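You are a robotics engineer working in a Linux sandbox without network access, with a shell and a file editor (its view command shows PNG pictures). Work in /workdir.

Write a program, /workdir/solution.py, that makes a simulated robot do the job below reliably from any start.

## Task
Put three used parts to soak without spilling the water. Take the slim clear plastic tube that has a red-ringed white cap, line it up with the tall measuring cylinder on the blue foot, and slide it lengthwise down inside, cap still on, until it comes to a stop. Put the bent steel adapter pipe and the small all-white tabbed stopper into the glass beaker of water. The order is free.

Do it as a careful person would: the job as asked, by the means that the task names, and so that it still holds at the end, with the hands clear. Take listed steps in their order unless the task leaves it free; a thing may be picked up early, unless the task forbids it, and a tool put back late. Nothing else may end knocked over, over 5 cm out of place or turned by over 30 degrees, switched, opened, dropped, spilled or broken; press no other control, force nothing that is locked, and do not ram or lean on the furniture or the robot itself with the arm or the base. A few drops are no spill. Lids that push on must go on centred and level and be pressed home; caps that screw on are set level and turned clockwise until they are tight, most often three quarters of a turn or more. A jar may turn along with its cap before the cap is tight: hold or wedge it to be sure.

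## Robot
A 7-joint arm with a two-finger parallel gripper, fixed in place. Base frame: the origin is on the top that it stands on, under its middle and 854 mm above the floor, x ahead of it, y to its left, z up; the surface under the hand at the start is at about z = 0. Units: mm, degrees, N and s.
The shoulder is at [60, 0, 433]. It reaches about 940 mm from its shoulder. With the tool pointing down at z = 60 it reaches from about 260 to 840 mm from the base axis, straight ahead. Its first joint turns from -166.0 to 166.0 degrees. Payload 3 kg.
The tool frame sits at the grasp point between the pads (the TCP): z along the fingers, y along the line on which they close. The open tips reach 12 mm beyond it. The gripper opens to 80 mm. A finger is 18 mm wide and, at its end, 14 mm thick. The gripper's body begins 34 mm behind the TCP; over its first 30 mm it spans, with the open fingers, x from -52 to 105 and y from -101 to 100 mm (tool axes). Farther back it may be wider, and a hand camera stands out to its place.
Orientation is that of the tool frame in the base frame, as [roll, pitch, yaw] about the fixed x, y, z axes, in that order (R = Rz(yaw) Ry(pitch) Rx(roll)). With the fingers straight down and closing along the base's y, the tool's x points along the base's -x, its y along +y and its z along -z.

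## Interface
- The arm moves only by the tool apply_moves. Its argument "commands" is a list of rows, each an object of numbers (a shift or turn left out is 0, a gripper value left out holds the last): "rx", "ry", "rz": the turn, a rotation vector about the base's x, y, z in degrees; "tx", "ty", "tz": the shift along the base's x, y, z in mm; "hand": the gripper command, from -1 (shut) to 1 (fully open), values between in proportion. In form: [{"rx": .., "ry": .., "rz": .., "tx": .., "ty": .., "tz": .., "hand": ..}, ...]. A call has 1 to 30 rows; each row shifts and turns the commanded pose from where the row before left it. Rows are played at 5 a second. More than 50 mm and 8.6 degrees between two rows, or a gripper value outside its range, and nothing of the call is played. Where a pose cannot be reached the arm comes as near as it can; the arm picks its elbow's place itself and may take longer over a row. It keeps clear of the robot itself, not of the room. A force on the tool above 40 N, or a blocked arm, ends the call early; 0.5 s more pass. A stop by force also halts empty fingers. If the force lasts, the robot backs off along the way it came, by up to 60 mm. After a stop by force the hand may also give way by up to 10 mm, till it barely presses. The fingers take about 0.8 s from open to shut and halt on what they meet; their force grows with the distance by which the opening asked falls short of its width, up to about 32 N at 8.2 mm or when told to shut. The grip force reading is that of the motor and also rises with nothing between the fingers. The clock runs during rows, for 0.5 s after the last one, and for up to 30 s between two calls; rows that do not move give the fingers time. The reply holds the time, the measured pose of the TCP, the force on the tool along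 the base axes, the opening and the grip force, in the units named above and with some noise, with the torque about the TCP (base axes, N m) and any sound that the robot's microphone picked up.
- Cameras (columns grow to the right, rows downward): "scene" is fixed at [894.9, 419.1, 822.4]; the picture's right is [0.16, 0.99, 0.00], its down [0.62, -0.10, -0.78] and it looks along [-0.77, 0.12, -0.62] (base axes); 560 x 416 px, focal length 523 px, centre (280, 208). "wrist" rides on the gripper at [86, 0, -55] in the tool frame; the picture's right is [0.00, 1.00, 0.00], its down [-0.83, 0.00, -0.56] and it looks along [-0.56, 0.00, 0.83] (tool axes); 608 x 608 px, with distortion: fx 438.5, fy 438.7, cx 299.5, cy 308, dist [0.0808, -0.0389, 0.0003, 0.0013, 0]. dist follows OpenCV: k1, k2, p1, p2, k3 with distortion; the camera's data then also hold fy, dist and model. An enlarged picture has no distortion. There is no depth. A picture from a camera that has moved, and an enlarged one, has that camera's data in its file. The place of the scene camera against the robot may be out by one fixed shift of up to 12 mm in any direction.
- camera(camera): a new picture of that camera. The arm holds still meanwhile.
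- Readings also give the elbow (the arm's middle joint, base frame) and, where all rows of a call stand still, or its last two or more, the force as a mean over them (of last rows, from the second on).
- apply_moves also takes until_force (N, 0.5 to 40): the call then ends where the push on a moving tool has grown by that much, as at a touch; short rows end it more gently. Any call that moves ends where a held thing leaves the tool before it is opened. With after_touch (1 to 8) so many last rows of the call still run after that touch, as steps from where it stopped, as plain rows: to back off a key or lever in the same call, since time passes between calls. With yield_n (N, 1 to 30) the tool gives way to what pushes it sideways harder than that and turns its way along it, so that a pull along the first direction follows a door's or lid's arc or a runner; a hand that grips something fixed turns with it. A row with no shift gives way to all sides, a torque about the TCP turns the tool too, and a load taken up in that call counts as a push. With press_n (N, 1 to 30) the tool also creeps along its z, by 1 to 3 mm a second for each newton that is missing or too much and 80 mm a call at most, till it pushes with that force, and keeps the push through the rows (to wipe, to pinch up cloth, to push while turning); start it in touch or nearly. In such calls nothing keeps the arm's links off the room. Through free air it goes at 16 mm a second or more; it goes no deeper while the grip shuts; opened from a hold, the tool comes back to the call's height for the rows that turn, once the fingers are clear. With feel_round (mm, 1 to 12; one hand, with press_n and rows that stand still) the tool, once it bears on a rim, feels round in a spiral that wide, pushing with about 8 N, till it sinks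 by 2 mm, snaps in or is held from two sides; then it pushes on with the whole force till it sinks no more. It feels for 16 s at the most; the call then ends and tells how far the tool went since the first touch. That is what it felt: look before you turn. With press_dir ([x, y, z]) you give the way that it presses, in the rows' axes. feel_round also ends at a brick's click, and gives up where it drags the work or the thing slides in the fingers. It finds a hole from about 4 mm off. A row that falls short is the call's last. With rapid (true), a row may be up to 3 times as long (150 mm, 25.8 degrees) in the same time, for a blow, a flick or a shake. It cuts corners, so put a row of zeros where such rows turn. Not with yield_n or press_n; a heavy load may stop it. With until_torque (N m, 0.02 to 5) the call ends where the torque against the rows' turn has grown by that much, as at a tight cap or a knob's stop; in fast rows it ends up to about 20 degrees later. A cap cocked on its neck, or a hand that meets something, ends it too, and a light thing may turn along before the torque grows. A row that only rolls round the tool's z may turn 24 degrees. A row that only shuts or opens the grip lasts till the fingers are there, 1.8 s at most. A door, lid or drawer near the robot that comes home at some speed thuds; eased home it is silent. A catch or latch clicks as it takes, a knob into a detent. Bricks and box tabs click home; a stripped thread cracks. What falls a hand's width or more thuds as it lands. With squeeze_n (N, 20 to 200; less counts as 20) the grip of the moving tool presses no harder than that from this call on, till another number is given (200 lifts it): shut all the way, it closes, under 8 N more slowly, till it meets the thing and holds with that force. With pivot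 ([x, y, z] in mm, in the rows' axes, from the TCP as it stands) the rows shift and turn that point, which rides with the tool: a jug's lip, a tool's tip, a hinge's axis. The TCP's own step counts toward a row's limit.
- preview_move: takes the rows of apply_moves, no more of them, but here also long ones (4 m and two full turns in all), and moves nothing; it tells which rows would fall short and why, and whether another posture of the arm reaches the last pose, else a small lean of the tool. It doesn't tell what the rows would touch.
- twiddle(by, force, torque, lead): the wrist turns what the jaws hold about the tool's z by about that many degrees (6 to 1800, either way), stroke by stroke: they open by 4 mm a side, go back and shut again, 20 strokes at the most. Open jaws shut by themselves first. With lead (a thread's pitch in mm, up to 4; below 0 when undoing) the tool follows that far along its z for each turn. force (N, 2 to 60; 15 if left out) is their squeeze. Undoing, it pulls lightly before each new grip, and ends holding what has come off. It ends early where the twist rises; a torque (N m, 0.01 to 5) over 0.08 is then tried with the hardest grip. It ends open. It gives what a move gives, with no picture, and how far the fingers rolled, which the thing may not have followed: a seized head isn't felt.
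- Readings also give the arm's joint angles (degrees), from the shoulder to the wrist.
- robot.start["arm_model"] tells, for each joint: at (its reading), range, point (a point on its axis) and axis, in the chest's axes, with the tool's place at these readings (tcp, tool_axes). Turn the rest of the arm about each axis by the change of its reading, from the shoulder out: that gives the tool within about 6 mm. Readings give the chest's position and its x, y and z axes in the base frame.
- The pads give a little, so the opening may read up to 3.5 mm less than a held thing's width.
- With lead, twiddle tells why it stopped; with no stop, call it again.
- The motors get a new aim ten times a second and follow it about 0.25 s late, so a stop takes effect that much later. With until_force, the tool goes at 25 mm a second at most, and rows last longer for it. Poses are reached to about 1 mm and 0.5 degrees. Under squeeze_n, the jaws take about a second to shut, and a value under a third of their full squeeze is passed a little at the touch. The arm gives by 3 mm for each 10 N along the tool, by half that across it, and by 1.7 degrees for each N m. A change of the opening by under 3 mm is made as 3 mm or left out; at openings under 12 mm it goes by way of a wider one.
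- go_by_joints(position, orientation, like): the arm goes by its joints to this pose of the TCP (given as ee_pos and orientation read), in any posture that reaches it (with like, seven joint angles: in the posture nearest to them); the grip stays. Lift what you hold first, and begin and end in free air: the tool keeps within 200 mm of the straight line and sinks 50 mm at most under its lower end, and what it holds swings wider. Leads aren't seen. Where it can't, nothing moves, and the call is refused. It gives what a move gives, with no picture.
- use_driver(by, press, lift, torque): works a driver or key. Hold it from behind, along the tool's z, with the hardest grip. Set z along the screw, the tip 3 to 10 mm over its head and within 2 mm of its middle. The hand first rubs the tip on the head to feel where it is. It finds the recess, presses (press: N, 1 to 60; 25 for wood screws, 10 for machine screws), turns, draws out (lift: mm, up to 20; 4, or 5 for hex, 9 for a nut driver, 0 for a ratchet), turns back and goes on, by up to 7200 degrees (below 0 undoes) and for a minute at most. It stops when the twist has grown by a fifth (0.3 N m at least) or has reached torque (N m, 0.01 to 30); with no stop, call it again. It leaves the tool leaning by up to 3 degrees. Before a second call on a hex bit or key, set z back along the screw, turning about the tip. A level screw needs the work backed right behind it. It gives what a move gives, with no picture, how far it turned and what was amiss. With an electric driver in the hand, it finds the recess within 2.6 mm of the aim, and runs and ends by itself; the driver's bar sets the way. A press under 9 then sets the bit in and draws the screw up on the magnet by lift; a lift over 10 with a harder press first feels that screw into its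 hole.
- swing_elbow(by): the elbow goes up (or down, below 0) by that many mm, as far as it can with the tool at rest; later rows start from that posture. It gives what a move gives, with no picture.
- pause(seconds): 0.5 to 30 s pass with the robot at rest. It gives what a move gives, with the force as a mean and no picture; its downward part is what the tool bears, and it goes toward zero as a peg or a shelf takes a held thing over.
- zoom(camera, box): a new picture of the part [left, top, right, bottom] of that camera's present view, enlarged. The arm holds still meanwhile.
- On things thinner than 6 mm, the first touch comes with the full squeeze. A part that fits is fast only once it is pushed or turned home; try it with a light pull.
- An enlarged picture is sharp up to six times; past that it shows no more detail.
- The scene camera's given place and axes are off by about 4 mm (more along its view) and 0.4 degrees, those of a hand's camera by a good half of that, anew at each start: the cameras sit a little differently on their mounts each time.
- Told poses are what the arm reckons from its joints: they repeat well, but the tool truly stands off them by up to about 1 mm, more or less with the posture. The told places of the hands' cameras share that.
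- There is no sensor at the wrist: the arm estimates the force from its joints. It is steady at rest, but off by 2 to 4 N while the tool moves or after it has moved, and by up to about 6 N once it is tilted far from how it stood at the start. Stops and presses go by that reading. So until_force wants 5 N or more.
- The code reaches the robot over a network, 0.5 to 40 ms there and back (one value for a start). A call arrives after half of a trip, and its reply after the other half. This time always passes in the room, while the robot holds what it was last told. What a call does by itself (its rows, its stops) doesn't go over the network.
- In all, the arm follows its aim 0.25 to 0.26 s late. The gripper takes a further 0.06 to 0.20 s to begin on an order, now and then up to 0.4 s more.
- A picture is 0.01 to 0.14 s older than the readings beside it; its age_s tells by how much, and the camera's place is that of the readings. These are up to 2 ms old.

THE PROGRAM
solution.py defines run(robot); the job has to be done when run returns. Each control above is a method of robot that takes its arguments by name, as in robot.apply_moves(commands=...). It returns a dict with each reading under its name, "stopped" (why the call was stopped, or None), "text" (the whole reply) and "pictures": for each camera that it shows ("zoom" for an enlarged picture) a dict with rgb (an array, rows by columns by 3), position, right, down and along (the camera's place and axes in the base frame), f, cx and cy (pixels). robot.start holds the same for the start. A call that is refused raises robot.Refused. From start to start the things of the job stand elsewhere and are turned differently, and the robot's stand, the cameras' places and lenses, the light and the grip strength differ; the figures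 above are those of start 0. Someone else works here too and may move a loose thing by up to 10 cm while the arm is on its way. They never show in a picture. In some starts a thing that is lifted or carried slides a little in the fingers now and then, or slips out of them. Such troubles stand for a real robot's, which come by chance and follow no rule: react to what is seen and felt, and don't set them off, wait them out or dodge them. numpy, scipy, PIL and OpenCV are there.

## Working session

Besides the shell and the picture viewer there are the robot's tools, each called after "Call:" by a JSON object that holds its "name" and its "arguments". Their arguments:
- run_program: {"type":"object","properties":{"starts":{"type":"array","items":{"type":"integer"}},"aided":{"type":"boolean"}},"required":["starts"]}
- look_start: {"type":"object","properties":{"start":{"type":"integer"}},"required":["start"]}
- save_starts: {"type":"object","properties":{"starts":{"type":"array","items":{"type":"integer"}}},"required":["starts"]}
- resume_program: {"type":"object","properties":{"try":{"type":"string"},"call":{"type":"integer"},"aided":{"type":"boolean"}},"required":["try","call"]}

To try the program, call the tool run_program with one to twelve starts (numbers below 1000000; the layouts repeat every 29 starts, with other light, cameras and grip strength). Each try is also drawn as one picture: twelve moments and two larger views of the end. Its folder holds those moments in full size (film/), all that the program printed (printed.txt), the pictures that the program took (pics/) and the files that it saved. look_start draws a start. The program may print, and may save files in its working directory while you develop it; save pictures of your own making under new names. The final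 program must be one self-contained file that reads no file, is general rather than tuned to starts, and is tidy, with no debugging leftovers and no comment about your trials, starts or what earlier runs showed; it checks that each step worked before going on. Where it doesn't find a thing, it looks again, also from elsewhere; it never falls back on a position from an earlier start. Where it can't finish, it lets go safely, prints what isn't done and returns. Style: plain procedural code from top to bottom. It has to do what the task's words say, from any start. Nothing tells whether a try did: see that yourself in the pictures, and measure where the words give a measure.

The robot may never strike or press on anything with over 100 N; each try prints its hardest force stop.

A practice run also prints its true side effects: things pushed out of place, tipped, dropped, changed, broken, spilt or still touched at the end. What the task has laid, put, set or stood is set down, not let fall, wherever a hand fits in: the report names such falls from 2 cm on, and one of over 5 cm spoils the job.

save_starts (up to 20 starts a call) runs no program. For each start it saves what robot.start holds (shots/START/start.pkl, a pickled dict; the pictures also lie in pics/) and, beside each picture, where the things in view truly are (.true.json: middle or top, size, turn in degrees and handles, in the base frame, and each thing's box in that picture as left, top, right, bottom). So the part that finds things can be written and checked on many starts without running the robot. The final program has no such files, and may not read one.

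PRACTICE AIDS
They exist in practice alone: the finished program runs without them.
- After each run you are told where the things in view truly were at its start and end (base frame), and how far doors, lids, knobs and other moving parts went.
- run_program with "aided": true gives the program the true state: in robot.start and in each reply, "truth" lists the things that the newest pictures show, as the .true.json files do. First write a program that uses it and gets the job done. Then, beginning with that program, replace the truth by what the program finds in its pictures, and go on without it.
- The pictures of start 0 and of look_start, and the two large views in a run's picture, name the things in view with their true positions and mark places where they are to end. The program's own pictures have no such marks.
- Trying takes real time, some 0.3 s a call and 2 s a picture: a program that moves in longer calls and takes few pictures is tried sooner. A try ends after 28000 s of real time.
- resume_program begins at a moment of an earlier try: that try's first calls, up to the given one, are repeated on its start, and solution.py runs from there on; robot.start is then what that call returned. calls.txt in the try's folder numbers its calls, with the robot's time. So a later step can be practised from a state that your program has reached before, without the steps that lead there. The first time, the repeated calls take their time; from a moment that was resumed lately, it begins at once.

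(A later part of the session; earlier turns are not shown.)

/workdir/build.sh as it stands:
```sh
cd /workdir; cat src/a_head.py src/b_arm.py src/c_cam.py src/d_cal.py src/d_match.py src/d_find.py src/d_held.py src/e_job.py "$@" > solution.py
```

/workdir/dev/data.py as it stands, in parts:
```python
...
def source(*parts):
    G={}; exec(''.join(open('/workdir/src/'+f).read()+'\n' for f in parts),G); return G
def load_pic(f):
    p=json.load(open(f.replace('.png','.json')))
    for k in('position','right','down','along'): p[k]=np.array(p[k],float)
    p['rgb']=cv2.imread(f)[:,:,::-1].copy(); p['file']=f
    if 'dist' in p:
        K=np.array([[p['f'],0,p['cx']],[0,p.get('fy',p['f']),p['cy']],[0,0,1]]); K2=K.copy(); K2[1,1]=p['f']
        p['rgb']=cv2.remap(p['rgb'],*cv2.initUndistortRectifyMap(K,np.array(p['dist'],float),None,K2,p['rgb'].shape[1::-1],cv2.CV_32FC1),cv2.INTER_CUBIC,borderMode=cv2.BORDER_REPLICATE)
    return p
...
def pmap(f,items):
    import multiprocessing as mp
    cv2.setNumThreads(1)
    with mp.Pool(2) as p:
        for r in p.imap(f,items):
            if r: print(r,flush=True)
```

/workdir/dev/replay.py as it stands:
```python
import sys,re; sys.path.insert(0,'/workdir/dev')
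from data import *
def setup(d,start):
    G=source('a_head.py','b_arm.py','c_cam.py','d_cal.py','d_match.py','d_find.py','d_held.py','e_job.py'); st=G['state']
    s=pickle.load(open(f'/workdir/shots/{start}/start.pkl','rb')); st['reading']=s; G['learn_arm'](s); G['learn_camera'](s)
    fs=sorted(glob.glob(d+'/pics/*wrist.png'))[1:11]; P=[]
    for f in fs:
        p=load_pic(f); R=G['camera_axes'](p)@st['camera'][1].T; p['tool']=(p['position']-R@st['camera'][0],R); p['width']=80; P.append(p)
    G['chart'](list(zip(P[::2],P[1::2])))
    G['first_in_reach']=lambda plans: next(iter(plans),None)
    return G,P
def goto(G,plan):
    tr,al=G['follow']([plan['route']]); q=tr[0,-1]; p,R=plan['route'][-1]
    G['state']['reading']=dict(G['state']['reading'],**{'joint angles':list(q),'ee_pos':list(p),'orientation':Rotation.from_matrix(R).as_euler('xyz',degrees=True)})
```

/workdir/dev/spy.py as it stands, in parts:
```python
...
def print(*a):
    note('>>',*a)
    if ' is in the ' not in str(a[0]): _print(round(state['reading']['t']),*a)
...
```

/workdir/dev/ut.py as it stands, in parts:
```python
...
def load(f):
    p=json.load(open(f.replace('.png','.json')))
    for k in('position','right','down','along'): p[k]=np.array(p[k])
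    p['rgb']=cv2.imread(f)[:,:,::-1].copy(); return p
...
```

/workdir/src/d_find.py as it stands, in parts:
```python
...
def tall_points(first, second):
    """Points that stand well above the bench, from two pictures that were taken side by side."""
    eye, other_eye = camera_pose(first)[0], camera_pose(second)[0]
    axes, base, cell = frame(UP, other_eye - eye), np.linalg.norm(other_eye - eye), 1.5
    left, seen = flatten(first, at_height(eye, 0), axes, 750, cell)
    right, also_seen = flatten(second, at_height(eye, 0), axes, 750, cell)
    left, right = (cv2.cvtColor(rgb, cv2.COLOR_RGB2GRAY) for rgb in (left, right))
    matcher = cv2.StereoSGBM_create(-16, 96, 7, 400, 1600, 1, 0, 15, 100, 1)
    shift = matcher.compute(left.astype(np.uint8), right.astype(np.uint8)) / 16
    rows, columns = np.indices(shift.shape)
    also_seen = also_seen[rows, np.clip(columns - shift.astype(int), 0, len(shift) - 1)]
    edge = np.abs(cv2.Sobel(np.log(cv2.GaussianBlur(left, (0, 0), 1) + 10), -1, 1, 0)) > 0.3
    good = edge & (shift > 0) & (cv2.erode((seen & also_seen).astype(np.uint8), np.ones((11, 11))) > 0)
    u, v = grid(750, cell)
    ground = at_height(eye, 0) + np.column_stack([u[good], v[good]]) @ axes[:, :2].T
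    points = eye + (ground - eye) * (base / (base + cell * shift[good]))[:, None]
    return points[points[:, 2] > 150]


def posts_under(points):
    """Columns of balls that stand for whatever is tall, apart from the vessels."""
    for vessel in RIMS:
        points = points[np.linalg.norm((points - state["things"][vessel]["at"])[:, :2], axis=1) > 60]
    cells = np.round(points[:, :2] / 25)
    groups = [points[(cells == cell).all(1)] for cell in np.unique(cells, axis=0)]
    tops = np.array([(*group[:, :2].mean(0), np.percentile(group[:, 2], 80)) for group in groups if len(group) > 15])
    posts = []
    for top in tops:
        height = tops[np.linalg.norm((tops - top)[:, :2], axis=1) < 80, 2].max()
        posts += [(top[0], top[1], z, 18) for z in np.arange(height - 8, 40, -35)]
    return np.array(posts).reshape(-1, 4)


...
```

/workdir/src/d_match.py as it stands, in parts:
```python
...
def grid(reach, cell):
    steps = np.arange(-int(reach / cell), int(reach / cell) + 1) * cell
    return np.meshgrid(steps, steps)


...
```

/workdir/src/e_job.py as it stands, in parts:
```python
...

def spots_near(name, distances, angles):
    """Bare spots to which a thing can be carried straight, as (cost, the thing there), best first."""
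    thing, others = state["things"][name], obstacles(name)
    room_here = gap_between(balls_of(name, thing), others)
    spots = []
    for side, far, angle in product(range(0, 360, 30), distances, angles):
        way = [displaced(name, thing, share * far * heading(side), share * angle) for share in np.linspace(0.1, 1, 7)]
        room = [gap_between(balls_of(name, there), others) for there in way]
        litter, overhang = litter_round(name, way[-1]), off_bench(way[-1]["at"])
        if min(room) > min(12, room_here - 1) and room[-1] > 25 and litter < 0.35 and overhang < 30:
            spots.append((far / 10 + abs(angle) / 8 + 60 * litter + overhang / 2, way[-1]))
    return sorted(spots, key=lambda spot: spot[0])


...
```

```bash
cd /workdir && cat > /tmp/r2.py <<'EOF'
import sys; sys.path.insert(0,'/workdir/dev')
from replay import *
G,P=setup('/workdir/runs/062_start231',231); st=G['state']
pts=G['tall_points'](P[4],P[5])
bad=pts[np.linalg.norm(pts[:,:2]-(316,503),axis=1)<30]
ims=[]
for p in P[4:6]:
    im=p['rgb'][:,:,::-1].copy()
    for q in G['project'](p,pts): cv2.circle(im,tuple(int(x) for x in q),1,(0,255,0),-1)
    for q in G['project'](p,bad): cv2.circle(im,tuple(int(x) for x in q),1,(0,0,255),-1)
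    ims.append(im); print(p['position'])
cv2.imwrite('/tmp/b.png',np.hstack(ims))
EOF
python3 /tmp/r2.py; cat dev/t_post.py; ls -d runs/*/ | wc -l; df -h /workdir | tail -1
```

```text
[351.2 356.4 650.8]
[303.9 339.5 650.5]
import sys,os; sys.path.insert(0,'/workdir/dev')
from data import *
import json
best=[]
zs=np.arange(100,1200,10.); P=np.column_stack([0*zs-160,0*zs+170,zs])
for f in glob.glob('/workdir/shots/*/pics/000_scene.json')+glob.glob('/workdir/runs/05*/pics/*_wrist.json')+glob.glob('/workdir/runs/04[6-9]*/pics/000_scene.json')+glob.glob('/workdir/runs/05*/pics/000_scene.json'):
    if 'true' in f: continue
    c=json.load(open(f)); A=np.column_stack([c['right'],c['down'],c['along']]); l=(P-c['position'])@A
    uv=c['f']*l[:,:2]/l[:,2:]+(c['cx'],c['cy']); ok=(l[:,2]>10)&(uv>8).all(1)&(uv<2*np.array([c['cx'],c['cy']])-8).all(1)
    if ok.any(): best.append((zs[ok].max(),f,uv,ok))
best.sort(key=lambda b:-b[0]); print([(b[0],b[1][9:]) for b in best[:6]])
tiles=[]
for z,f,uv,ok in best[:3]:
    im=cv2.imread(f.replace('.json','.png'))
    for zz,p in zip(zs[ok][::5],uv[ok][::5]): cv2.putText(im,f'- {zz:.0f}',(int(p[0])+8,int(p[1])+3),0,0.35,(0,255,255))
    tiles.append(cv2.resize(im,(560,416)))
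cv2.imwrite('/tmp/m.png',np.hstack(tiles))
163
/dev/vda        252G  5.3G   76G   7% /
```

View /tmp/b.png

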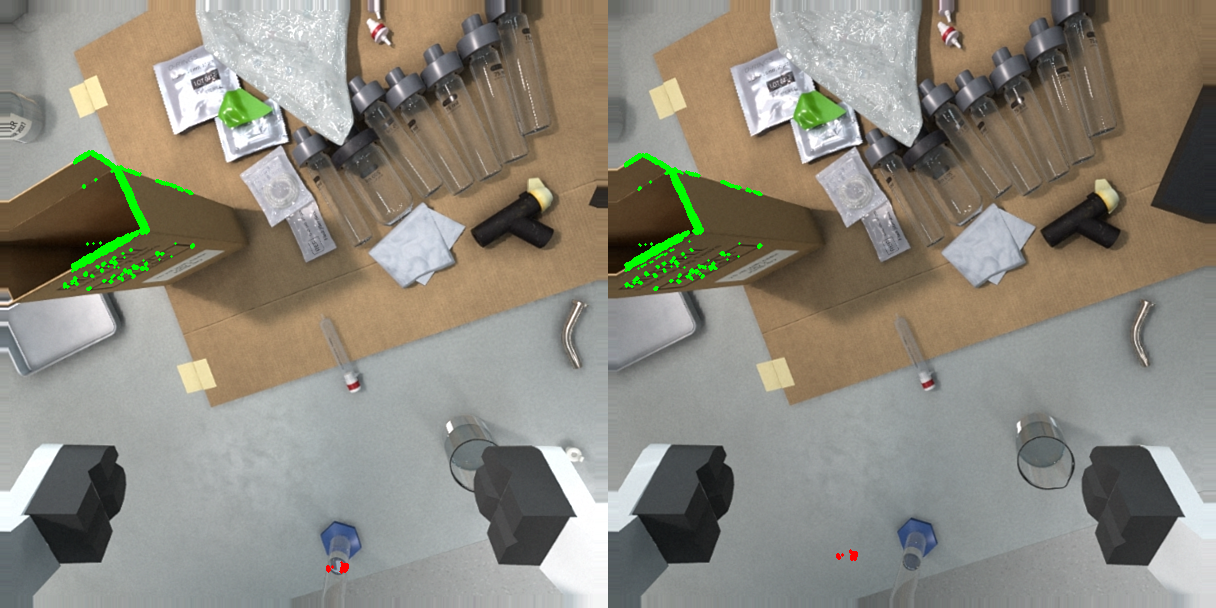

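```bash
cd /workdir && ls runs/062_start231; ls -d runs/*/ | tr '\n' ' ' | sed 's/runs\///g'; for d in runs/0[3-6]*; do echo -n "$(ls $d/pics 2>/dev/null | grep -c wrist.png) "; done; cat dev/e_tall.py
```

```text
calls.txt
film
film.png
pics
printed.txt
solution.py
002_start1/ 004_start4/ 005_start4/ 006_start14/ 007_start14/ 007_start24/ 008_start17/ 009_start0/ 009_start1/ 009_start17/ 009_start3/ 010_start35/ 010_start41/ 010_start44/ 010_start55/ 011_start100/ 011_start101/ 011_start103/ 011_start105/ 011_start106/ 011_start107/ 011_start108/ 011_start109/ 011_start110/ 011_start112/ 012_start0/ 012_start13/ 012_start21/ 012_start28/ 013_start112/ 013_start13/ 013_start28/ 013_start35/ 014_start0/ 015_start112/ 015_start13/ 015_start28/ 015_start35/ 016_start28/ 017_start28/ 018_start28/ 019_start28/ 020_start28/ 021_start13/ 022_start28/ 023_start28/ 024_start13/ 025_start13/ 026_start13/ 027_start112/ 027_start12/ 027_start13/ 027_start15/ 027_start17/ 027_start28/ 028_start15/ 029_start17/ 030_start15/ 030_start17/ 030_start22/ 031_start17/ 032_start116/ 032_start117/ 032_start118/ 032_start119/ 032_start120/ 032_start121/ 032_start122/ 032_start123/ 032_start124/ 032_start125/ 032_start126/ 032_start127/ 033_start116/ 034_start116/ 036_start116/ 036_start122/ 036_start124/ 036_start130/ 036_start132/ 036_start134/ 036_start135/ 036_start136/ 036_start137/ 036_start139/ 036_start140/ 036_start142/ 037_start143/ 037_start145/ 037_start147/ 037_start152/ 037_start156/ 038_start116/ 038_start121/ 038_start130/ 038_start135/ 038_start152/ 038_start156/ 039_start121/ 040_start116/ 040_start130/ 040_start135/ 040_start152/ 040_start156/ 041_start116/ 042_start116/ 042_start135/ 042_start156/ 043_start130/ 043_start152/ 044_start116/ 044_start152/ 044_start156/ 045_start133/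 046_start203/ 047_start204/ 047_start205/ 047_start206/ 047_start207/ 047_start208/ 047_start209/ 047_start210/ 047_start211/ 047_start212/ 047_start213/ 047_start214/ 047_start215/ 048_start208/ 048_start213/ 049_start216/ 050_start217/ 050_start218/ 050_start219/ 050_start220/ 050_start221/ 050_start222/ 050_start223/ 050_start224/ 050_start225/ 050_start226/ 050_start227/ 050_start228/ 052_start2/ 053_start223/ 053_start226/ 056_start226/ 057_start226/ 058_start226/ 059_start226/ 060_start226/ 061_start226/ 062_start229/ 062_start230/ 062_start231/ 062_start232/ 062_start233/ 062_start234/ 062_start235/ 062_start236/ 062_start237/ 062_start238/ 062_start239/ 062_start240/ 38 38 32 0 65 32 32 32 34 38 45 32 94 32 34 34 11 3 32 38 35 32 32 32 34 36 32 32 35 35 46 51 49 81 51 60 62 60 59 43 66 21 35 19 20 19 22 0 19 20 34 36 61 41 38 38 42 32 33 32 34 34 37 39 32 34 32 39 34 34 34 36 32 32 37 32 38 32 34 34 32 34 1 32 32 2 34 1 1 1 1 1 1 32 34 32 47 32 32 32 34 32 34 44 32 34 import sys; sys.path.insert(0,'/workdir/dev')
from data import *
G=source('a_head.py','b_arm.py','c_cam.py','d_cal.py','d_match.py','d_find.py')
ims=[]
for d in sorted(glob.glob('/workdir/runs/012*')):
    al=[p for p in pickle.load(open(d+'/keep.pkl','rb')) if p['tag']=='survey']; G['calibrate'](al); t=time.time()
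    pts=np.vstack([G['tall_points'](a,b) for a,b in zip(al[::2],al[1::2])]); print(len(pts),time.time()-t)
    im=np.zeros((700,700,3),np.uint8); px=lambda p:(int((p[0]+300)/2),int((1000-p[1])/2))
    col=cv2.applyColorMap(np.clip((pts[:,2]-100)/300*255,0,255).astype(np.uint8),cv2.COLORMAP_JET)[:,0]
    for i in np.argsort(pts[:,2]): cv2.circle(im,px(pts[i]),1,col[i].tolist(),-1)
    for n,t in al[-1]['truth'].items():
        if n in('tube','cylinder','beaker','stopper','adapter') or 'carton' in n: cv2.circle(im,px(t['centre']),3,(255,255,255),1); cv2.putText(im,n[:5],px(np.array(t['centre'])+(20,0,0)),0,.4,(255,255,255))
    ims.append(im)
cv2.imwrite('/tmp/a.png',np.vstack([np.hstack(ims[:2]),np.hstack(ims[2:])]))
```

```bash
cd /workdir && cat > dev/cache_survey.py <<'EOF'
import sys; sys.path.insert(0,'/workdir/dev')
from data import *
os.makedirs('/tmp/sv',exist_ok=True)
def one(d):
    name=os.path.basename(d); out=f'/tmp/sv/{name}.pkl'
    if os.path.exists(out): return
    G=source('a_head.py','b_arm.py','c_cam.py','d_cal.py','d_match.py','d_find.py'); st=G['state']
    s=pickle.load(open('/workdir/shots/0/start.pkl','rb')); st['reading']=s; G['learn_arm'](s); G['learn_camera'](s)
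    fs=sorted(glob.glob(d+'/pics/*wrist.png'))[1:11]
    if len(fs)<10: return
    P=[]
    for f in fs:
        p=load_pic(f); R=G['camera_axes'](p)@st['camera'][1].T; p['tool']=(p['position']-R@st['camera'][0],R); p['width']=80; P.append(p)
    if not all(abs(np.linalg.norm(a['position']-b['position'])-50)<8 and a['position'][2]>600 for a,b in zip(P[::2],P[1::2])): return
    G['chart'](list(zip(P[::2],P[1::2])))
    pickle.dump({'P':P,'mount':st['mount'],'things':st['things'],'posts':st['posts']},open(out,'wb'))
    return name
seen={}
for d in sorted(glob.glob('/workdir/runs/0[3-9]*')):
    if len(glob.glob(d+'/pics/*wrist.png'))>25: seen.setdefault(d.split('start')[1],d)
pmap(one,list(seen.values()))
EOF
time python3 dev/cache_survey.py | wc -l
```

```text
Still running in the background as job /tmp/bash_jobs.1000/9bf7599850b1 (pid 10239).
```

```bash
cd /workdir && sed -n 50,175p runs/062_start238/calls.txt | cut -c1-150 | grep -v -E "pause|preview"; ls /tmp/sv | wc -l
```

```text
50 73.4 s apply_moves
51 74.5 s apply_moves
53 75.6 s camera
54 75.7 s zoom
60 90.9 s apply_moves
61 91.9 s apply_moves
62 93.2 s apply_moves
63 94.6 s apply_moves
64 95.7 s apply_moves
66 96.8 s camera
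67 98.1 s apply_moves
68 99.1 s apply_moves
69 101.0 s apply_moves
70 103.0 s apply_moves
71 104.1 s apply_moves
72 105.4 s apply_moves
73 109.6 s apply_moves
74 110.9 s apply_moves
75 113.1 s apply_moves
76 114.0 s apply_moves
77 115.2 s apply_moves
78 117.1 s apply_moves
81 118.9 s apply_moves
82 120.2 s apply_moves
83 121.6 s apply_moves
85 122.7 s camera
86 122.7 s zoom
88 124.0 s apply_moves
89 125.0 s apply_moves
90 126.3 s apply_moves
91 127.7 s apply_moves
92 129.9 s apply_moves
94 131.0 s camera
95 132.4 s apply_moves
96 134.4 s apply_moves
97 136.3 s apply_moves
98 138.6 s apply_moves
99 140.5 s apply_moves
101 141.6 s camera
103 144.4 s apply_moves
104 148.3 s apply_moves
105 152.2 s apply_moves
106 153.6 s swing_elbow
108 154.7 s camera
109 154.7 s zoom
111 157.2 s apply_moves
112 158.7 s apply_moves
113 159.7 s apply_moves
114 160.4 s apply_moves
115 161.3 s apply_moves
117 162.4 s camera
118 165.0 s apply_moves
120 166.1 s camera
121 167.3 s apply_moves
122 168.8 s apply_moves
123 171.3 s apply_moves
124 172.7 s apply_moves
126 175.6 s apply_moves
127 178.2 s apply_moves
128 179.3 s swing_elbow
130 180.4 s camera
131 180.4 s zoom
134 182.2 s camera
135 182.2 s zoom
137 183.6 s apply_moves
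138 184.3 s apply_moves
140 185.4 s camera
141 185.4 s zoom
143 188.4 s apply_moves
144 189.3 s apply_moves
145 190.7 s apply_moves
146 192.0 s apply_moves
147 193.1 s apply_moves
149 194.2 s camera
150 195.6 s apply_moves
151 197.5 s apply_moves
152 199.4 s apply_moves
153 200.8 s apply_moves
154 202.1 s apply_moves
155 206.1 s apply_moves
156 207.2 s apply_moves
157 208.1 s apply_moves
158 209.3 s apply_moves
159 211.2 s apply_moves
161 212.5 s apply_moves
162 213.7 s apply_moves
163 214.8 s apply_moves
165 215.8 s camera
166 215.9 s zoom
167 216.9 s apply_moves
168 218.2 s apply_moves
170 219.7 s apply_moves
171 220.6 s apply_moves
173 221.7 s camera
174 221.9 s zoom
68
```

View /workdir/runs/062_start238/film.png

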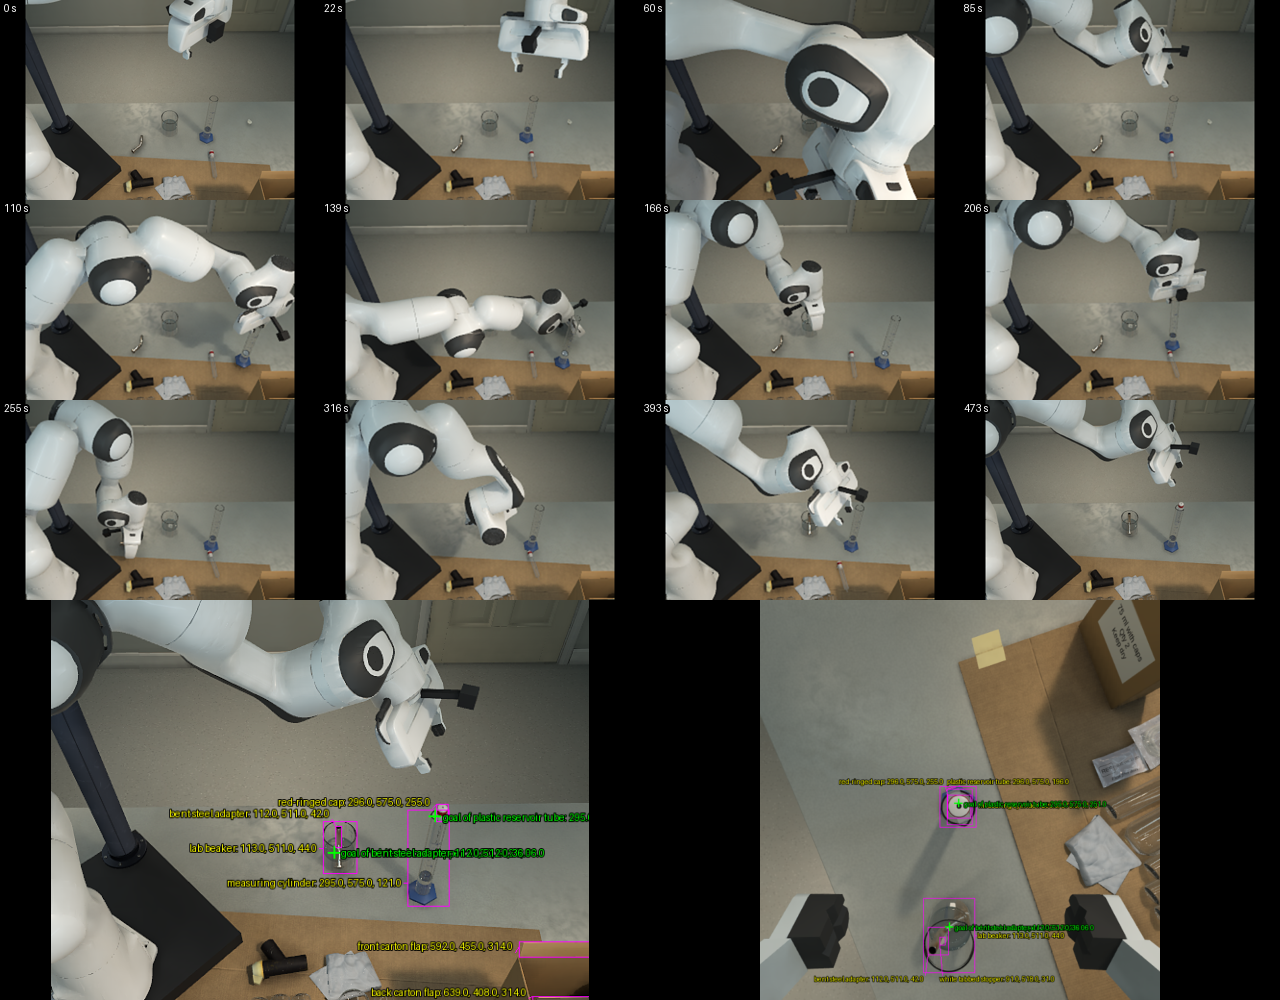

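```bash
cd /workdir && cat > /tmp/r3.py <<'EOF'
import sys; sys.path.insert(0,'/workdir/dev')
from replay import *
d='/workdir/runs/062_start238'
G,P=setup(d,238); st=G['state']
print({k:(v['at'].round(),round(v['score'],2)) for k,v in st['things'].items()})
for f in sorted(glob.glob(d+'/pics/*.png'))[11:42]:
    if 'scene' in f: continue
    p=load_pic(f); R=G['camera_axes'](p)@st['camera'][1].T; p['tool']=(p['position']-R@st['camera'][0],R); p['width']=80
    if 'zoom' in f: p['tool']=last
    last=p['tool']
    c=G['candidates']('cylinder',[p],np.array([330,600,0.]),200,2.0)[0]; ft=G['candidates']('foot',[p],np.array([330,600,0.]),200,2.0)[0]
    print(os.path.basename(f),p['tool'][0].round(),'rim',c['at'].round(),round(c['score'],2),'foot',ft['at'].round(),round(ft['score'],2))
EOF
python3 /tmp/r3.py
```

```text
{'cylinder': (array([254., 596., 245.]), 0.65), 'beaker': (array([112., 512.,  90.]), 0.67), 'stopper': (array([346., 792.,   8.]), 1.03), 'adapter': (array([ 82., 370.,   3.]), 0.49), 'tube': (array([322., 542.,   9.]), 0.51)}
048_wrist.png [512. 101. 563.] rim [330. 400. 245.] 0.0 foot [330. 400.   0.] 0.0
056_wrist.png [310. 776. 357.] rim [306. 702. 245.] 0.01 foot [252. 598.   0.] 0.51
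057_zoom.png [310. 776. 357.] rim [330. 400. 245.] 0.0 foot [330. 400.   0.] 0.0
063_wrist.png [219. 580. 357.] rim [252. 596. 245.] 0.34 foot [258. 616.   0.] 0.08
064_zoom.png [219. 580. 357.] rim [252. 596. 245.] 0.43 foot [260. 614.   0.] 0.09
080_wrist.png [254. 597. 291.] rim [252. 596. 245.] 0.36 foot [254. 596.   0.] 0.67
102_wrist.png [309. 776. 357.] rim [388. 704. 245.] 0.1 foot [432. 598.   0.] 0.6
103_zoom.png [309. 776. 357.] rim [330. 400. 245.] 0.0 foot [330. 400.   0.] 0.0
113_wrist.png [339. 778.  83.] rim [330. 400. 245.] 0.0 foot [330. 400.   0.] 0.0
121_wrist.png [340. 778.  82.] rim [330. 400. 245.] 0.0 foot [330. 400.   0.] 0.0
129_wrist.png [147. 550. 193.] rim [146. 522. 245.] 0.02 foot [330. 400.   0.] 0.0
130_zoom.png [147. 550. 193.] rim [330. 400. 245.] 0.0 foot [330. 400.   0.] 0.0
139_wrist.png [114. 511. 126.] rim [330. 400. 245.] 0.0 foot [330. 400.   0.] 0.0
143_wrist.png [112. 512.  88.] rim [330. 400. 245.] 0.0 foot [330. 400.   0.] 0.0
154_wrist.png [441. 559. 357.] rim [412. 622. 245.] 0.54 foot [434. 598.   0.] 0.55
155_zoom.png [441. 559. 357.] rim [432. 602. 245.] 0.1 foot [434. 598.   0.] 0.58
158_wrist.png [441. 559. 357.] rim [412. 622. 245.] 0.55 foot [434. 598.   0.] 0.55
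159_zoom.png [441. 559. 357.] rim [432. 602. 245.] 0.1 foot [434. 598.   0.] 0.58
165_wrist.png [423. 585. 357.] rim [412. 622. 245.] 0.44 foot [434. 598.   0.] 0.41
166_zoom.png [423. 585. 357.] rim [412. 622. 245.] 0.53 foot [436. 596.   0.] 0.45
174_wrist.png [412. 622. 291.] rim [458. 648. 245.] 0.24 foot [434. 598.   0.] 0.71
192_wrist.png [153. 508. 358.] rim [212. 532. 245.] 0.04 foot [296. 574.   0.] 0.56
193_zoom.png [153. 508. 358.] rim [330. 400. 245.] 0.0 foot [330. 400.   0.] 0.0
201_wrist.png [114. 365. 358.] rim [330. 400. 245.] 0.0 foot [330. 400.   0.] 0.0
202_zoom.png [114. 365. 358.] rim [330. 400. 245.] 0.0 foot [330. 400.   0.] 0.0
211_wrist.png [ 83. 356.  81.] rim [330. 400. 245.] 0.0 foot [330. 400.   0.] 0.0
230_wrist.png [ 81. 348. 358.] rim [330. 400. 245.] 0.0 foot [330. 400.   0.] 0.0
231_zoom.png [ 81. 348. 358.] rim [330. 400. 245.] 0.0 foot [330. 400.   0.] 0.0
240_wrist.png [ 52. 383.  81.] rim [330. 400. 245.] 0.0 foot [330. 400.   0.] 0.0
248_wrist.png [ 54. 383.  81.] rim [330. 400. 245.] 0.0 foot [330. 400.   0.] 0.0
254_wrist.png [160. 501. 192.] rim [146. 524. 245.] 0.02 foot [294. 576.   0.] 0.86
```

```bash
cd /workdir && cat > /tmp/r4.py <<'EOF'
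import sys; sys.path.insert(0,'/workdir/dev')
from replay import *
d='/workdir/runs/062_start238'
G,P=setup(d,238); st=G['state']
L=st['litter'].data
im=np.full((608,608,3),255,np.uint8); px=lambda p:(int((p[0]+100)/1.4),int((1000-p[1])/1.4))
for p in L: cv2.circle(im,px(p),1,(0,0,0),-1)
for n,t in st['things'].items(): cv2.circle(im,px(t['at']),5,(0,0,255),1); cv2.putText(im,n,px(t['at']),0,.4,(0,0,255))
for cost,t in G['spots_near']('cylinder',(100,140,180),(0,))[:20]:
    n=st['litter'].query_ball_point(t['at'][:2],42,return_length=True)
    cv2.circle(im,px(t['at']),25,(255,0,0),1); cv2.putText(im,str(n),px(t['at']),0,.4,(255,0,0)); print(round(cost,1),t['at'].round(),n,round(G['litter_round']('cylinder',t),2))
cv2.imwrite('/tmp/b.png',np.hstack([cv2.imread(d+'/pics/154_wrist.png'),im]))
EOF
python3 /tmp/r4.py
```

```text
11.9 [254. 696. 245.] 17 0.03
13.7 [341. 646. 245.] 15 0.06
14.9 [167. 646. 245.] 3 0.01
15.5 [304. 683. 245.] 54 0.09
15.5 [324. 717. 245.] 14 0.02
16.1 [154. 596. 245.] 68 0.1
16.2 [375. 666. 245.] 18 0.04
16.9 [204. 683. 245.] 2 0.03
20.2 [410. 686. 245.] 35 0.04
20.4 [254. 496. 245.] 64 0.17
23.8 [254. 736. 245.] 15 0.04
25.2 [394. 596. 245.] 175 0.19
25.6 [254. 456. 245.] 214 0.19
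29.3 [434. 596. 245.] 214 0.19
29.6 [254. 416. 245.] 190 0.19
```

View /tmp/b.png

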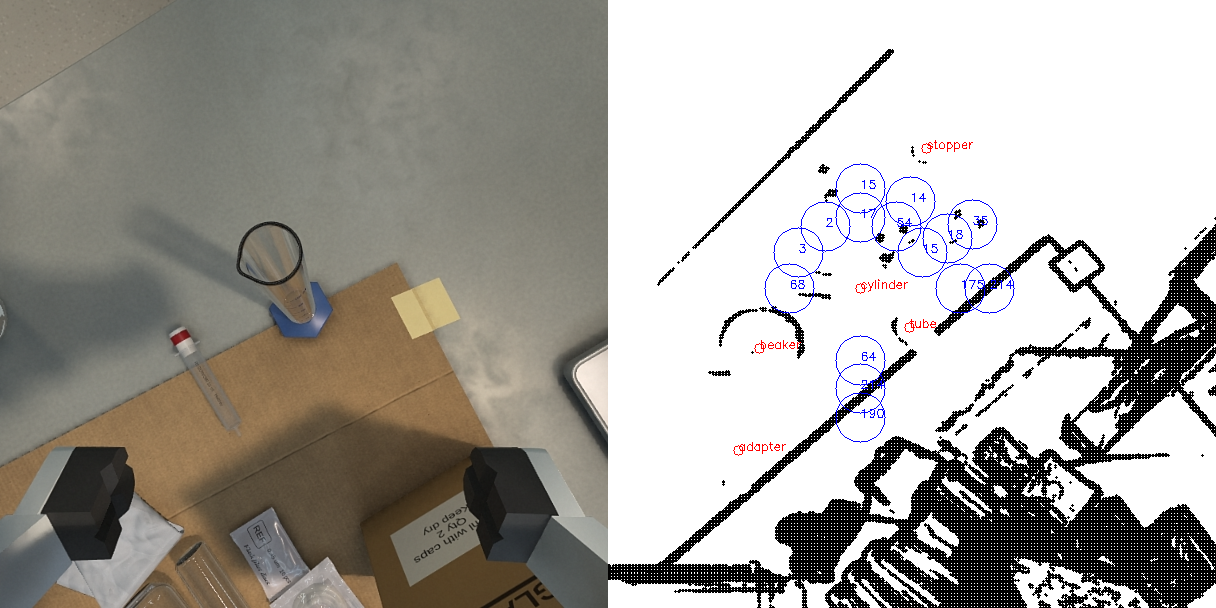

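```bash
cd /workdir && cat dev/mock.py dev/mockall.sh; ls /tmp/sv | wc -l; cat > /tmp/p1.py <<'EOF'
import sys; sys.path.insert(0,'/workdir/dev')
from data import *
G=source('a_head.py','b_arm.py')
im=np.full((900,1100,3),255,np.uint8); px=lambda p:(int((p[0]+900)/1.6),int((700-p[1])/1.6))
for f in sorted(glob.glob('/tmp/sv/*.pkl')):
    s=pickle.load(open(f,'rb')); t=s['things']['tube']
    ang=np.degrees(np.arctan2(t['axes'][1,0],t['axes'][0,0])); ang=round(ang/45)*45
    A=G['turn'](G['UP'],-90-ang)
    u={}
    for p in s['posts']: u[(p[0],p[1])]=max(u.get((p[0],p[1]),0),p[2])
    out=[]
    for (x,y),z in u.items():
        q=A@(np.array([x,y,0])-t['at'])
        col=cv2.applyColorMap(np.uint8([[np.clip((z-140)/300*255,0,255)]]),cv2.COLORMAP_JET)[0,0].tolist()
        cv2.circle(im,px(q),2,col,-1)
        if q[1]>-150 and q[0]<300: out.append((int(q[0]),int(q[1]),int(z)))
    for n in ('cylinder','beaker','stopper','adapter'): cv2.drawMarker(im,px(A@(s['things'][n]['at']-t['at'])),(160,160,160),cv2.MARKER_CROSS,5)
    cv2.drawMarker(im,px(A@(G['SHOULDER']-t['at'])),(0,0,0),cv2.MARKER_SQUARE,8)
    if out: print(os.path.basename(f),ang,out)
cv2.imwrite('/tmp/b.png',im)
EOF
python3 /tmp/p1.py
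```

```text
import sys,pickle,json,time,numpy as np
src=''.join(open('/workdir/'+f).read()+'\n' for f in sys.argv[1].split(','))
import os; os.chdir('/tmp')
for i in map(int,sys.argv[2:]):
    G={}; exec(src,G); s=pickle.load(open(f'/workdir/shots/{i}/start.pkl','rb')); st=G['state']
    truth=list({t['name']:t for c in('scene','wrist') for t in json.load(open(f'/workdir/shots/{i}/pics/000_{c}.true.json'))['things'] if t['name'] in G['NAMES']}.values())
    if os.environ.get('V'): G['note']=print
    class R:
        start=s; q=np.array([s['joint angles']]); w=80.; pose=None
        def rep(self):
            p,Rm,_,_=G['forward'](self.q)
            h=st['held']
            if h:
                t=[t for t in truth if G['NAMES'][t['name']]==h['name']][0]
                if getattr(self,'rel',(None,))[0] is not h: self.rel=(h,Rm[0].T@(t['centre']-p[0]),Rm[0].T@G['turn'](G['UP'],t['yaw']))
                t['centre']=(p[0]+Rm[0]@self.rel[1]).round(1).tolist(); A=Rm[0]@self.rel[2]; t['yaw']=np.degrees(np.arctan2(A[1,0],A[0,0]))
            return {'ee_pos':p[0].round(1).tolist(),'orientation':G['Rotation'].from_matrix(Rm[0]).as_euler('xyz',degrees=True),'joint angles':list(self.q[0]),'width':self.w,'stopped':None,'t':0,'ft_force':0,'truth':[dict(t) for t in truth],'pictures':{}}
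        def apply_moves(self,commands,**k):
            self.rep(); p,Rm,_,_=G['forward'](self.q)
            for r in commands:
                if 'hand' in r: self.w=(r['hand']+1)*40 or (30. if self.rep()['ee_pos'][2]>200 else 14.); continue
                p=p+[r['tx'],r['ty'],r['tz']]; Rm=G['Rotation'].from_rotvec([r['rx'],r['ry'],r['rz']],degrees=True).as_matrix()@Rm
                self.q,m=G['solve_joints'](self.q,p,Rm)
            r=self.rep()
            if k.get('until_force')==6: r['stopped']='touch'
            return r
        def preview_move(self,commands): return {'text':'ok'}
        def pause(self,seconds): return self.rep()
        def swing_elbow(self,by):
            p,Rm,P,_=G['forward'](self.q); qs=[self.q]
            for _ in range(40):
                q=qs[-1].copy(); q[0,2]-=np.clip(q[0,2],-3,3); q,m=G['solve_joints'](q,p,Rm)
                if m[0]<.5: qs.append(q)
            z=G['forward'](np.vstack(qs))[2][:,3,2]
            if z.max()-z[0]>8: self.q=qs[np.argmax(z>z.max()-5)]
            return self.rep()
    G['take_picture']=lambda:None; G['enlarge']=lambda *a:None
    print('=== start',i); t=time.time()
    import warnings; warnings.simplefilter('ignore')
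    G['run'](R()); print('time',round(time.time()-t,1))
export OMP_NUM_THREADS=1
F=src/a_head.py,src/b_arm.py,src/c_cam.py,src/e_job.py,dev/stub.py,dev/stub2.py
python3 dev/mock.py $F $(seq 0 14) > /tmp/m1.txt 2>&1 &  python3 dev/mock.py $F $(seq 15 28) > /tmp/m2.txt 2>&1; wait
cat /tmp/m1.txt /tmp/m2.txt | cut -c1-150 | tr '\n' ' ' | sed 's/=== /\n/g'
68
030_start15.pkl -45 [(-13, 76, 448)]
030_start17.pkl -90 [(-5, 11, 357)]
036_start130.pkl -90 [(-501, 285, 447)]
046_start203.pkl -45 [(-131, 117, 257), (-120, 125, 257)]
047_start211.pkl -90 [(-488, 299, 426)]
062_start231.pkl -45 [(-33, -24, 444)]
```

View /tmp/b.png

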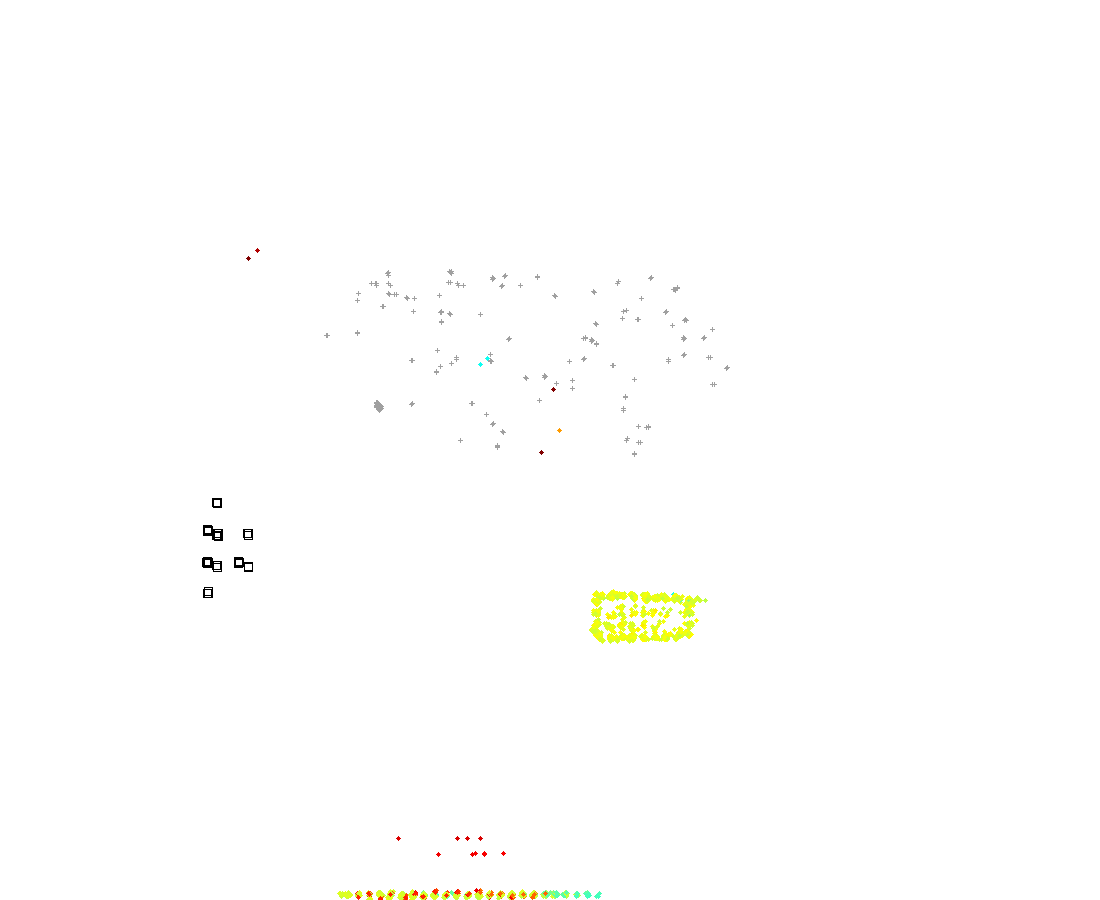

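```bash
cd /workdir && python3 - <<'EOF'
s=open('src/d_find.py').read()
old=s[s.index("    rows, columns = np.indices(shift.shape)"):s.index("    u, v = grid(750, cell)")]
new='''    rows, columns = np.indices(shift.shape)
    partners = rows, np.clip(columns - np.round(shift).astype(int), 0, len(shift) - 1)
    edge, other_edge = (cv2.Sobel(np.log(cv2.GaussianBlur(gray, (0, 0), 1) + 10), -1, 1, 0) for gray in (left, right))
    alike = (np.abs(edge) > 0.3) & (np.abs(edge - other_edge[partners]) < 0.5 * np.abs(edge))
    good = alike & (shift > 0) & (cv2.erode((seen & also_seen[partners]).astype(np.uint8), np.ones((11, 11))) > 0)
'''
s=s.replace(old,new)
open('src/d_find.py','w').write(s)
EOF
cat > /tmp/p2.py <<'EOF'
import sys; sys.path.insert(0,'/workdir/dev')
from data import *
def one(f):
    G=source('a_head.py','b_arm.py','c_cam.py','d_cal.py','d_match.py','d_find.py'); st=G['state']
    s=pickle.load(open(f,'rb')); st['mount']=s['mount']; st['things']=s['things']; P=s['P']; t=s['things']['tube']
    ang=np.degrees(np.arctan2(t['axes'][1,0],t['axes'][0,0])); ang=round(ang/45)*45
    A=G['turn'](G['UP'],-90-ang)
    pts=np.vstack([G['tall_points'](*pair) for pair in zip(P[::2],P[1::2])])
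    np.save(f.replace('.pkl','.npy'),pts)
    res=[]
    for posts in (s['posts'],G['posts_under'](pts)):
        u={}
        for p in posts: u[(p[0],p[1])]=max(u.get((p[0],p[1]),0),p[2])
        Q=np.array([A@(np.array([x,y,0])-t['at'])*(1,1,0)+(0,0,z) for (x,y),z in u.items()]).reshape(-1,3)
        c=Q[(Q[:,1]<-200)&(Q[:,1]>-400)]
        res.append(f"{len(c):2d} x{c[:,0].min():.0f}..{c[:,0].max():.0f} y{c[:,1].min():.0f}..{c[:,1].max():.0f} z{c[:,2].min():.0f} {Q[Q[:,1]>-200].astype(int).tolist() or ''}" if len(c) else 'none')
    return os.path.basename(f)[9:-4]+' | '+' | '.join(res)
pmap(one,sorted(glob.glob('/tmp/sv/*.pkl')))
EOF
time python3 /tmp/p2.py
```

```text
15 | 27 x53..200 y-324..-254 z320 [[-13, 76, 448]] | 26 x53..200 y-324..-254 z323 
17 | 14 x49..161 y-324..-251 z324 [[-5, 11, 357]] | 13 x49..161 y-324..-250 z322 [[-4, 11, 357]]
22 | 24 x55..200 y-323..-253 z324  | 21 x55..199 y-323..-253 z324 
116 | 24 x57..203 y-322..-251 z326  | 23 x56..203 y-322..-251 z326 
117 | 26 x54..204 y-324..-251 z317  | 24 x54..204 y-324..-252 z317 
118 | 20 x55..215 y-322..-253 z313  | 20 x55..215 y-322..-253 z313 
119 | 21 x55..202 y-323..-252 z320  | 21 x55..202 y-323..-252 z320 
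120 | 14 x50..181 y-326..-253 z320  | 13 x50..181 y-326..-253 z320 
121 | 17 x54..203 y-324..-252 z316  | 16 x54..202 y-324..-252 z316 
122 | 23 x56..207 y-323..-253 z319  | 23 x56..207 y-323..-253 z319 
123 | 18 x55..213 y-322..-254 z322  | 18 x55..213 y-322..-253 z322 
124 | 10 x58..182 y-324..-252 z315  | 10 x58..182 y-324..-252 z315 
125 | 22 x54..201 y-324..-252 z326  | 21 x54..201 y-324..-252 z327 
126 | 23 x53..208 y-321..-251 z331  | 22 x53..208 y-321..-251 z331 
127 | 12 x50..178 y-318..-250 z261  | 12 x50..178 y-318..-250 z262 
130 | 10 x50..182 y-319..-250 z326 [[-501, 285, 447]] | 10 x50..182 y-319..-249 z326 
132 | 22 x52..201 y-322..-251 z319  | 22 x52..201 y-322..-251 z316 
134 | 11 x49..182 y-322..-254 z317  | 10 x49..182 y-322..-253 z317 
135 | 27 x53..215 y-322..-253 z301  | 24 x53..207 y-322..-253 z300 
136 | 29 x52..204 y-324..-249 z319  | 27 x52..204 y-324..-249 z319 
137 | 26 x56..205 y-323..-252 z317  | 25 x56..205 y-323..-252 z317 
139 | 29 x54..203 y-323..-253 z321  | 25 x55..203 y-323..-253 z324 
140 | 10 x52..180 y-319..-251 z321  | 10 x52..180 y-319..-250 z321 
142 | 26 x55..201 y-324..-253 z318  | 24 x55..201 y-324..-253 z318 
143 | 25 x54..210 y-322..-253 z324  | 24 x54..210 y-322..-253 z325 
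145 | 25 x55..206 y-323..-252 z314  | 23 x55..206 y-323..-252 z314 
147 | 20 x54..212 y-322..-254 z318  | 19 x54..212 y-322..-253 z318 
152 | 19 x53..220 y-322..-253 z315  | 17 x53..220 y-323..-252 z316 
156 |  9 x55..183 y-322..-257 z252  |  9 x55..182 y-321..-257 z252 
133 | 10 x54..182 y-322..-250 z326  | 10 x54..183 y-322..-249 z326 
203 | 27 x53..206 y-323..-251 z312 [[-131, 117, 257], [-120, 125, 257]] | 23 x57..204 y-323..-252 z312 
204 | 30 x55..205 y-321..-250 z316  | 27 x55..205 y-321..-250 z316 
205 | 24 x58..216 y-320..-249 z313  | 22 x58..216 y-320..-249 z313 
206 | 28 x53..201 y-324..-251 z321  | 28 x54..201 y-324..-250 z321 
207 | 11 x54..181 y-324..-252 z318  | 11 x54..182 y-324..-252 z318 
208 | 19 x57..203 y-323..-253 z314  | 18 x57..204 y-323..-252 z314 
209 | 27 x53..202 y-322..-252 z323  | 25 x53..202 y-323..-251 z323 
210 | 19 x56..229 y-322..-252 z309  | 18 x56..229 y-322..-252 z309 
211 | 10 x52..183 y-320..-250 z324 [[-488, 299, 426]] | 10 x52..183 y-320..-250 z324 
212 | 26 x55..208 y-323..-249 z323  | 24 x55..208 y-323..-249 z323 
213 | 24 x54..204 y-322..-253 z324  | 23 x54..204 y-322..-253 z290 
214 |  9 x53..186 y-319..-252 z264  |  9 x53..186 y-319..-252 z264 
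215 | 22 x55..202 y-322..-252 z316  | 22 x55..202 y-322..-252 z316 
216 | 13 x47..157 y-326..-253 z317  | 13 x47..156 y-326..-252 z317 
217 | 10 x51..182 y-322..-254 z318  | 10 x51..183 y-322..-253 z318 
218 | 30 x54..205 y-324..-254 z317  | 29 x54..204 y-325..-254 z317 
219 | 27 x53..208 y-321..-250 z328  | 25 x53..208 y-321..-250 z328 
220 | 10 x55..158 y-325..-252 z316  | 10 x55..158 y-325..-251 z316 
221 | 11 x46..180 y-321..-252 z320  | 11 x47..180 y-321..-252 z320 
222 | 24 x55..210 y-322..-252 z314  | 24 x55..210 y-323..-252 z309 
223 | 26 x54..201 y-323..-251 z313  | 24 x54..201 y-323..-251 z313 
224 | 30 x55..206 y-324..-252 z310  | 27 x55..206 y-324..-252 z310 
225 | 22 x53..196 y-324..-252 z326  | 20 x53..196 y-324..-252 z326 
227 | 10 x49..184 y-324..-253 z317  | 10 x49..184 y-324..-253 z317 
228 | 27 x53..199 y-322..-249 z320  | 26 x53..199 y-322..-249 z321 
226 | 25 x55..208 y-324..-252 z314  | 24 x55..208 y-325..-252 z314 
229 | 24 x54..204 y-323..-252 z327  | 24 x54..204 y-323..-251 z327 
230 | 21 x57..203 y-322..-246 z292  | 21 x56..203 y-322..-246 z292 
231 | 22 x51..200 y-323..-251 z327 [[-33, -24, 444]] | 20 x52..200 y-323..-251 z327 
232 | 25 x54..204 y-323..-250 z326  | 23 x54..204 y-323..-249 z326 
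233 | 28 x56..207 y-322..-251 z315  | 25 x56..207 y-322..-251 z315 
234 | 21 x53..219 y-322..-252 z313  | 18 x53..219 y-322..-251 z314 
235 | 23 x56..204 y-326..-253 z318  | 20 x56..204 y-326..-253 z318 
236 | 12 x53..178 y-318..-250 z325  | 12 x53..178 y-318..-249 z325 
237 | 15 x54..203 y-324..-252 z318  | 14 x54..201 y-324..-252 z318 
238 | 23 x54..201 y-321..-248 z311  | 21 x54..201 y-321..-248 z311 
239 | 19 x55..203 y-321..-251 z323  | 17 x56..203 y-321..-251 z323 
240 | 11 x48..183 y-327..-254 z311  | 11 x48..183 y-326..-253 z311 
real	1m1.225s
user	1m50.372s
sys	0m8.431s
```

```bash
cd /workdir && python3 - <<'EOF'
s=open('src/d_find.py').read()
old=s[s.index("    posts = []\n    for top in tops:"):s.index("    return np.array(posts).reshape(-1, 4)")]
new='''    posts = []
    for top in tops:
        heights = tops[np.linalg.norm((tops - top)[:, :2], axis=1) < 80, 2]
        if len(heights) > 2:                        # a patch on its own is a mismatch
            posts += [(top[0], top[1], z, 18) for z in np.arange(heights.max() - 8, 40, -35)]
'''
s=s.replace(old,new)
open('src/d_find.py','w').write(s)
EOF
python3 /tmp/p2.py | awk -F'|' '{split($2,a," "); split($3,b," "); if ($3 ~ /\[/ || b[1]<a[1]-4 || b[1]<10) print}'; for f in $(grep -l "standing the cyl" runs/0[3-9]*/printed.txt); do n=${f#*start}; n=${n%/*}; echo $f layout $((n%29)) $(grep "standing" $f); done; for f in $(grep -l "moving the" runs/0[4-9]*/printed.txt); do n=${f#*start}; n=${n%/*}; echo layout $((n%29)) $(grep -o "moving the [a-z]*" $f); done | sort -k2 -n | uniq
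```

```text
156 |  9 x55..183 y-322..-257 z252  |  9 x55..182 y-321..-257 z252 
214 |  9 x53..186 y-319..-252 z264  |  9 x53..186 y-319..-252 z264 
runs/030_start15/printed.txt layout 15 71 standing the cylinder aside to get at the stopper
runs/032_start122/printed.txt layout 6 74 standing the cylinder aside to get at the stopper
runs/036_start122/printed.txt layout 6 77 standing the cylinder aside to get at the stopper
runs/047_start209/printed.txt layout 6 standing the cylinder aside to get at the stopper
runs/050_start218/printed.txt layout 15 standing the cylinder aside to get at the stopper
runs/062_start238/printed.txt layout 6 standing the cylinder aside to get at the stopper
layout 0 moving the tube
layout 5 moving the tube
layout 6 moving the adapter moving the tube
layout 8 moving the tube
layout 10 moving the tube
layout 11 moving the tube
layout 12 moving the adapter
layout 17 moving the stopper moving the adapter moving the tube
layout 17 moving the stopper moving the adapter moving the tube moving the tube
layout 20 moving the tube
layout 26 moving the adapter
layout 28 moving the tube
```

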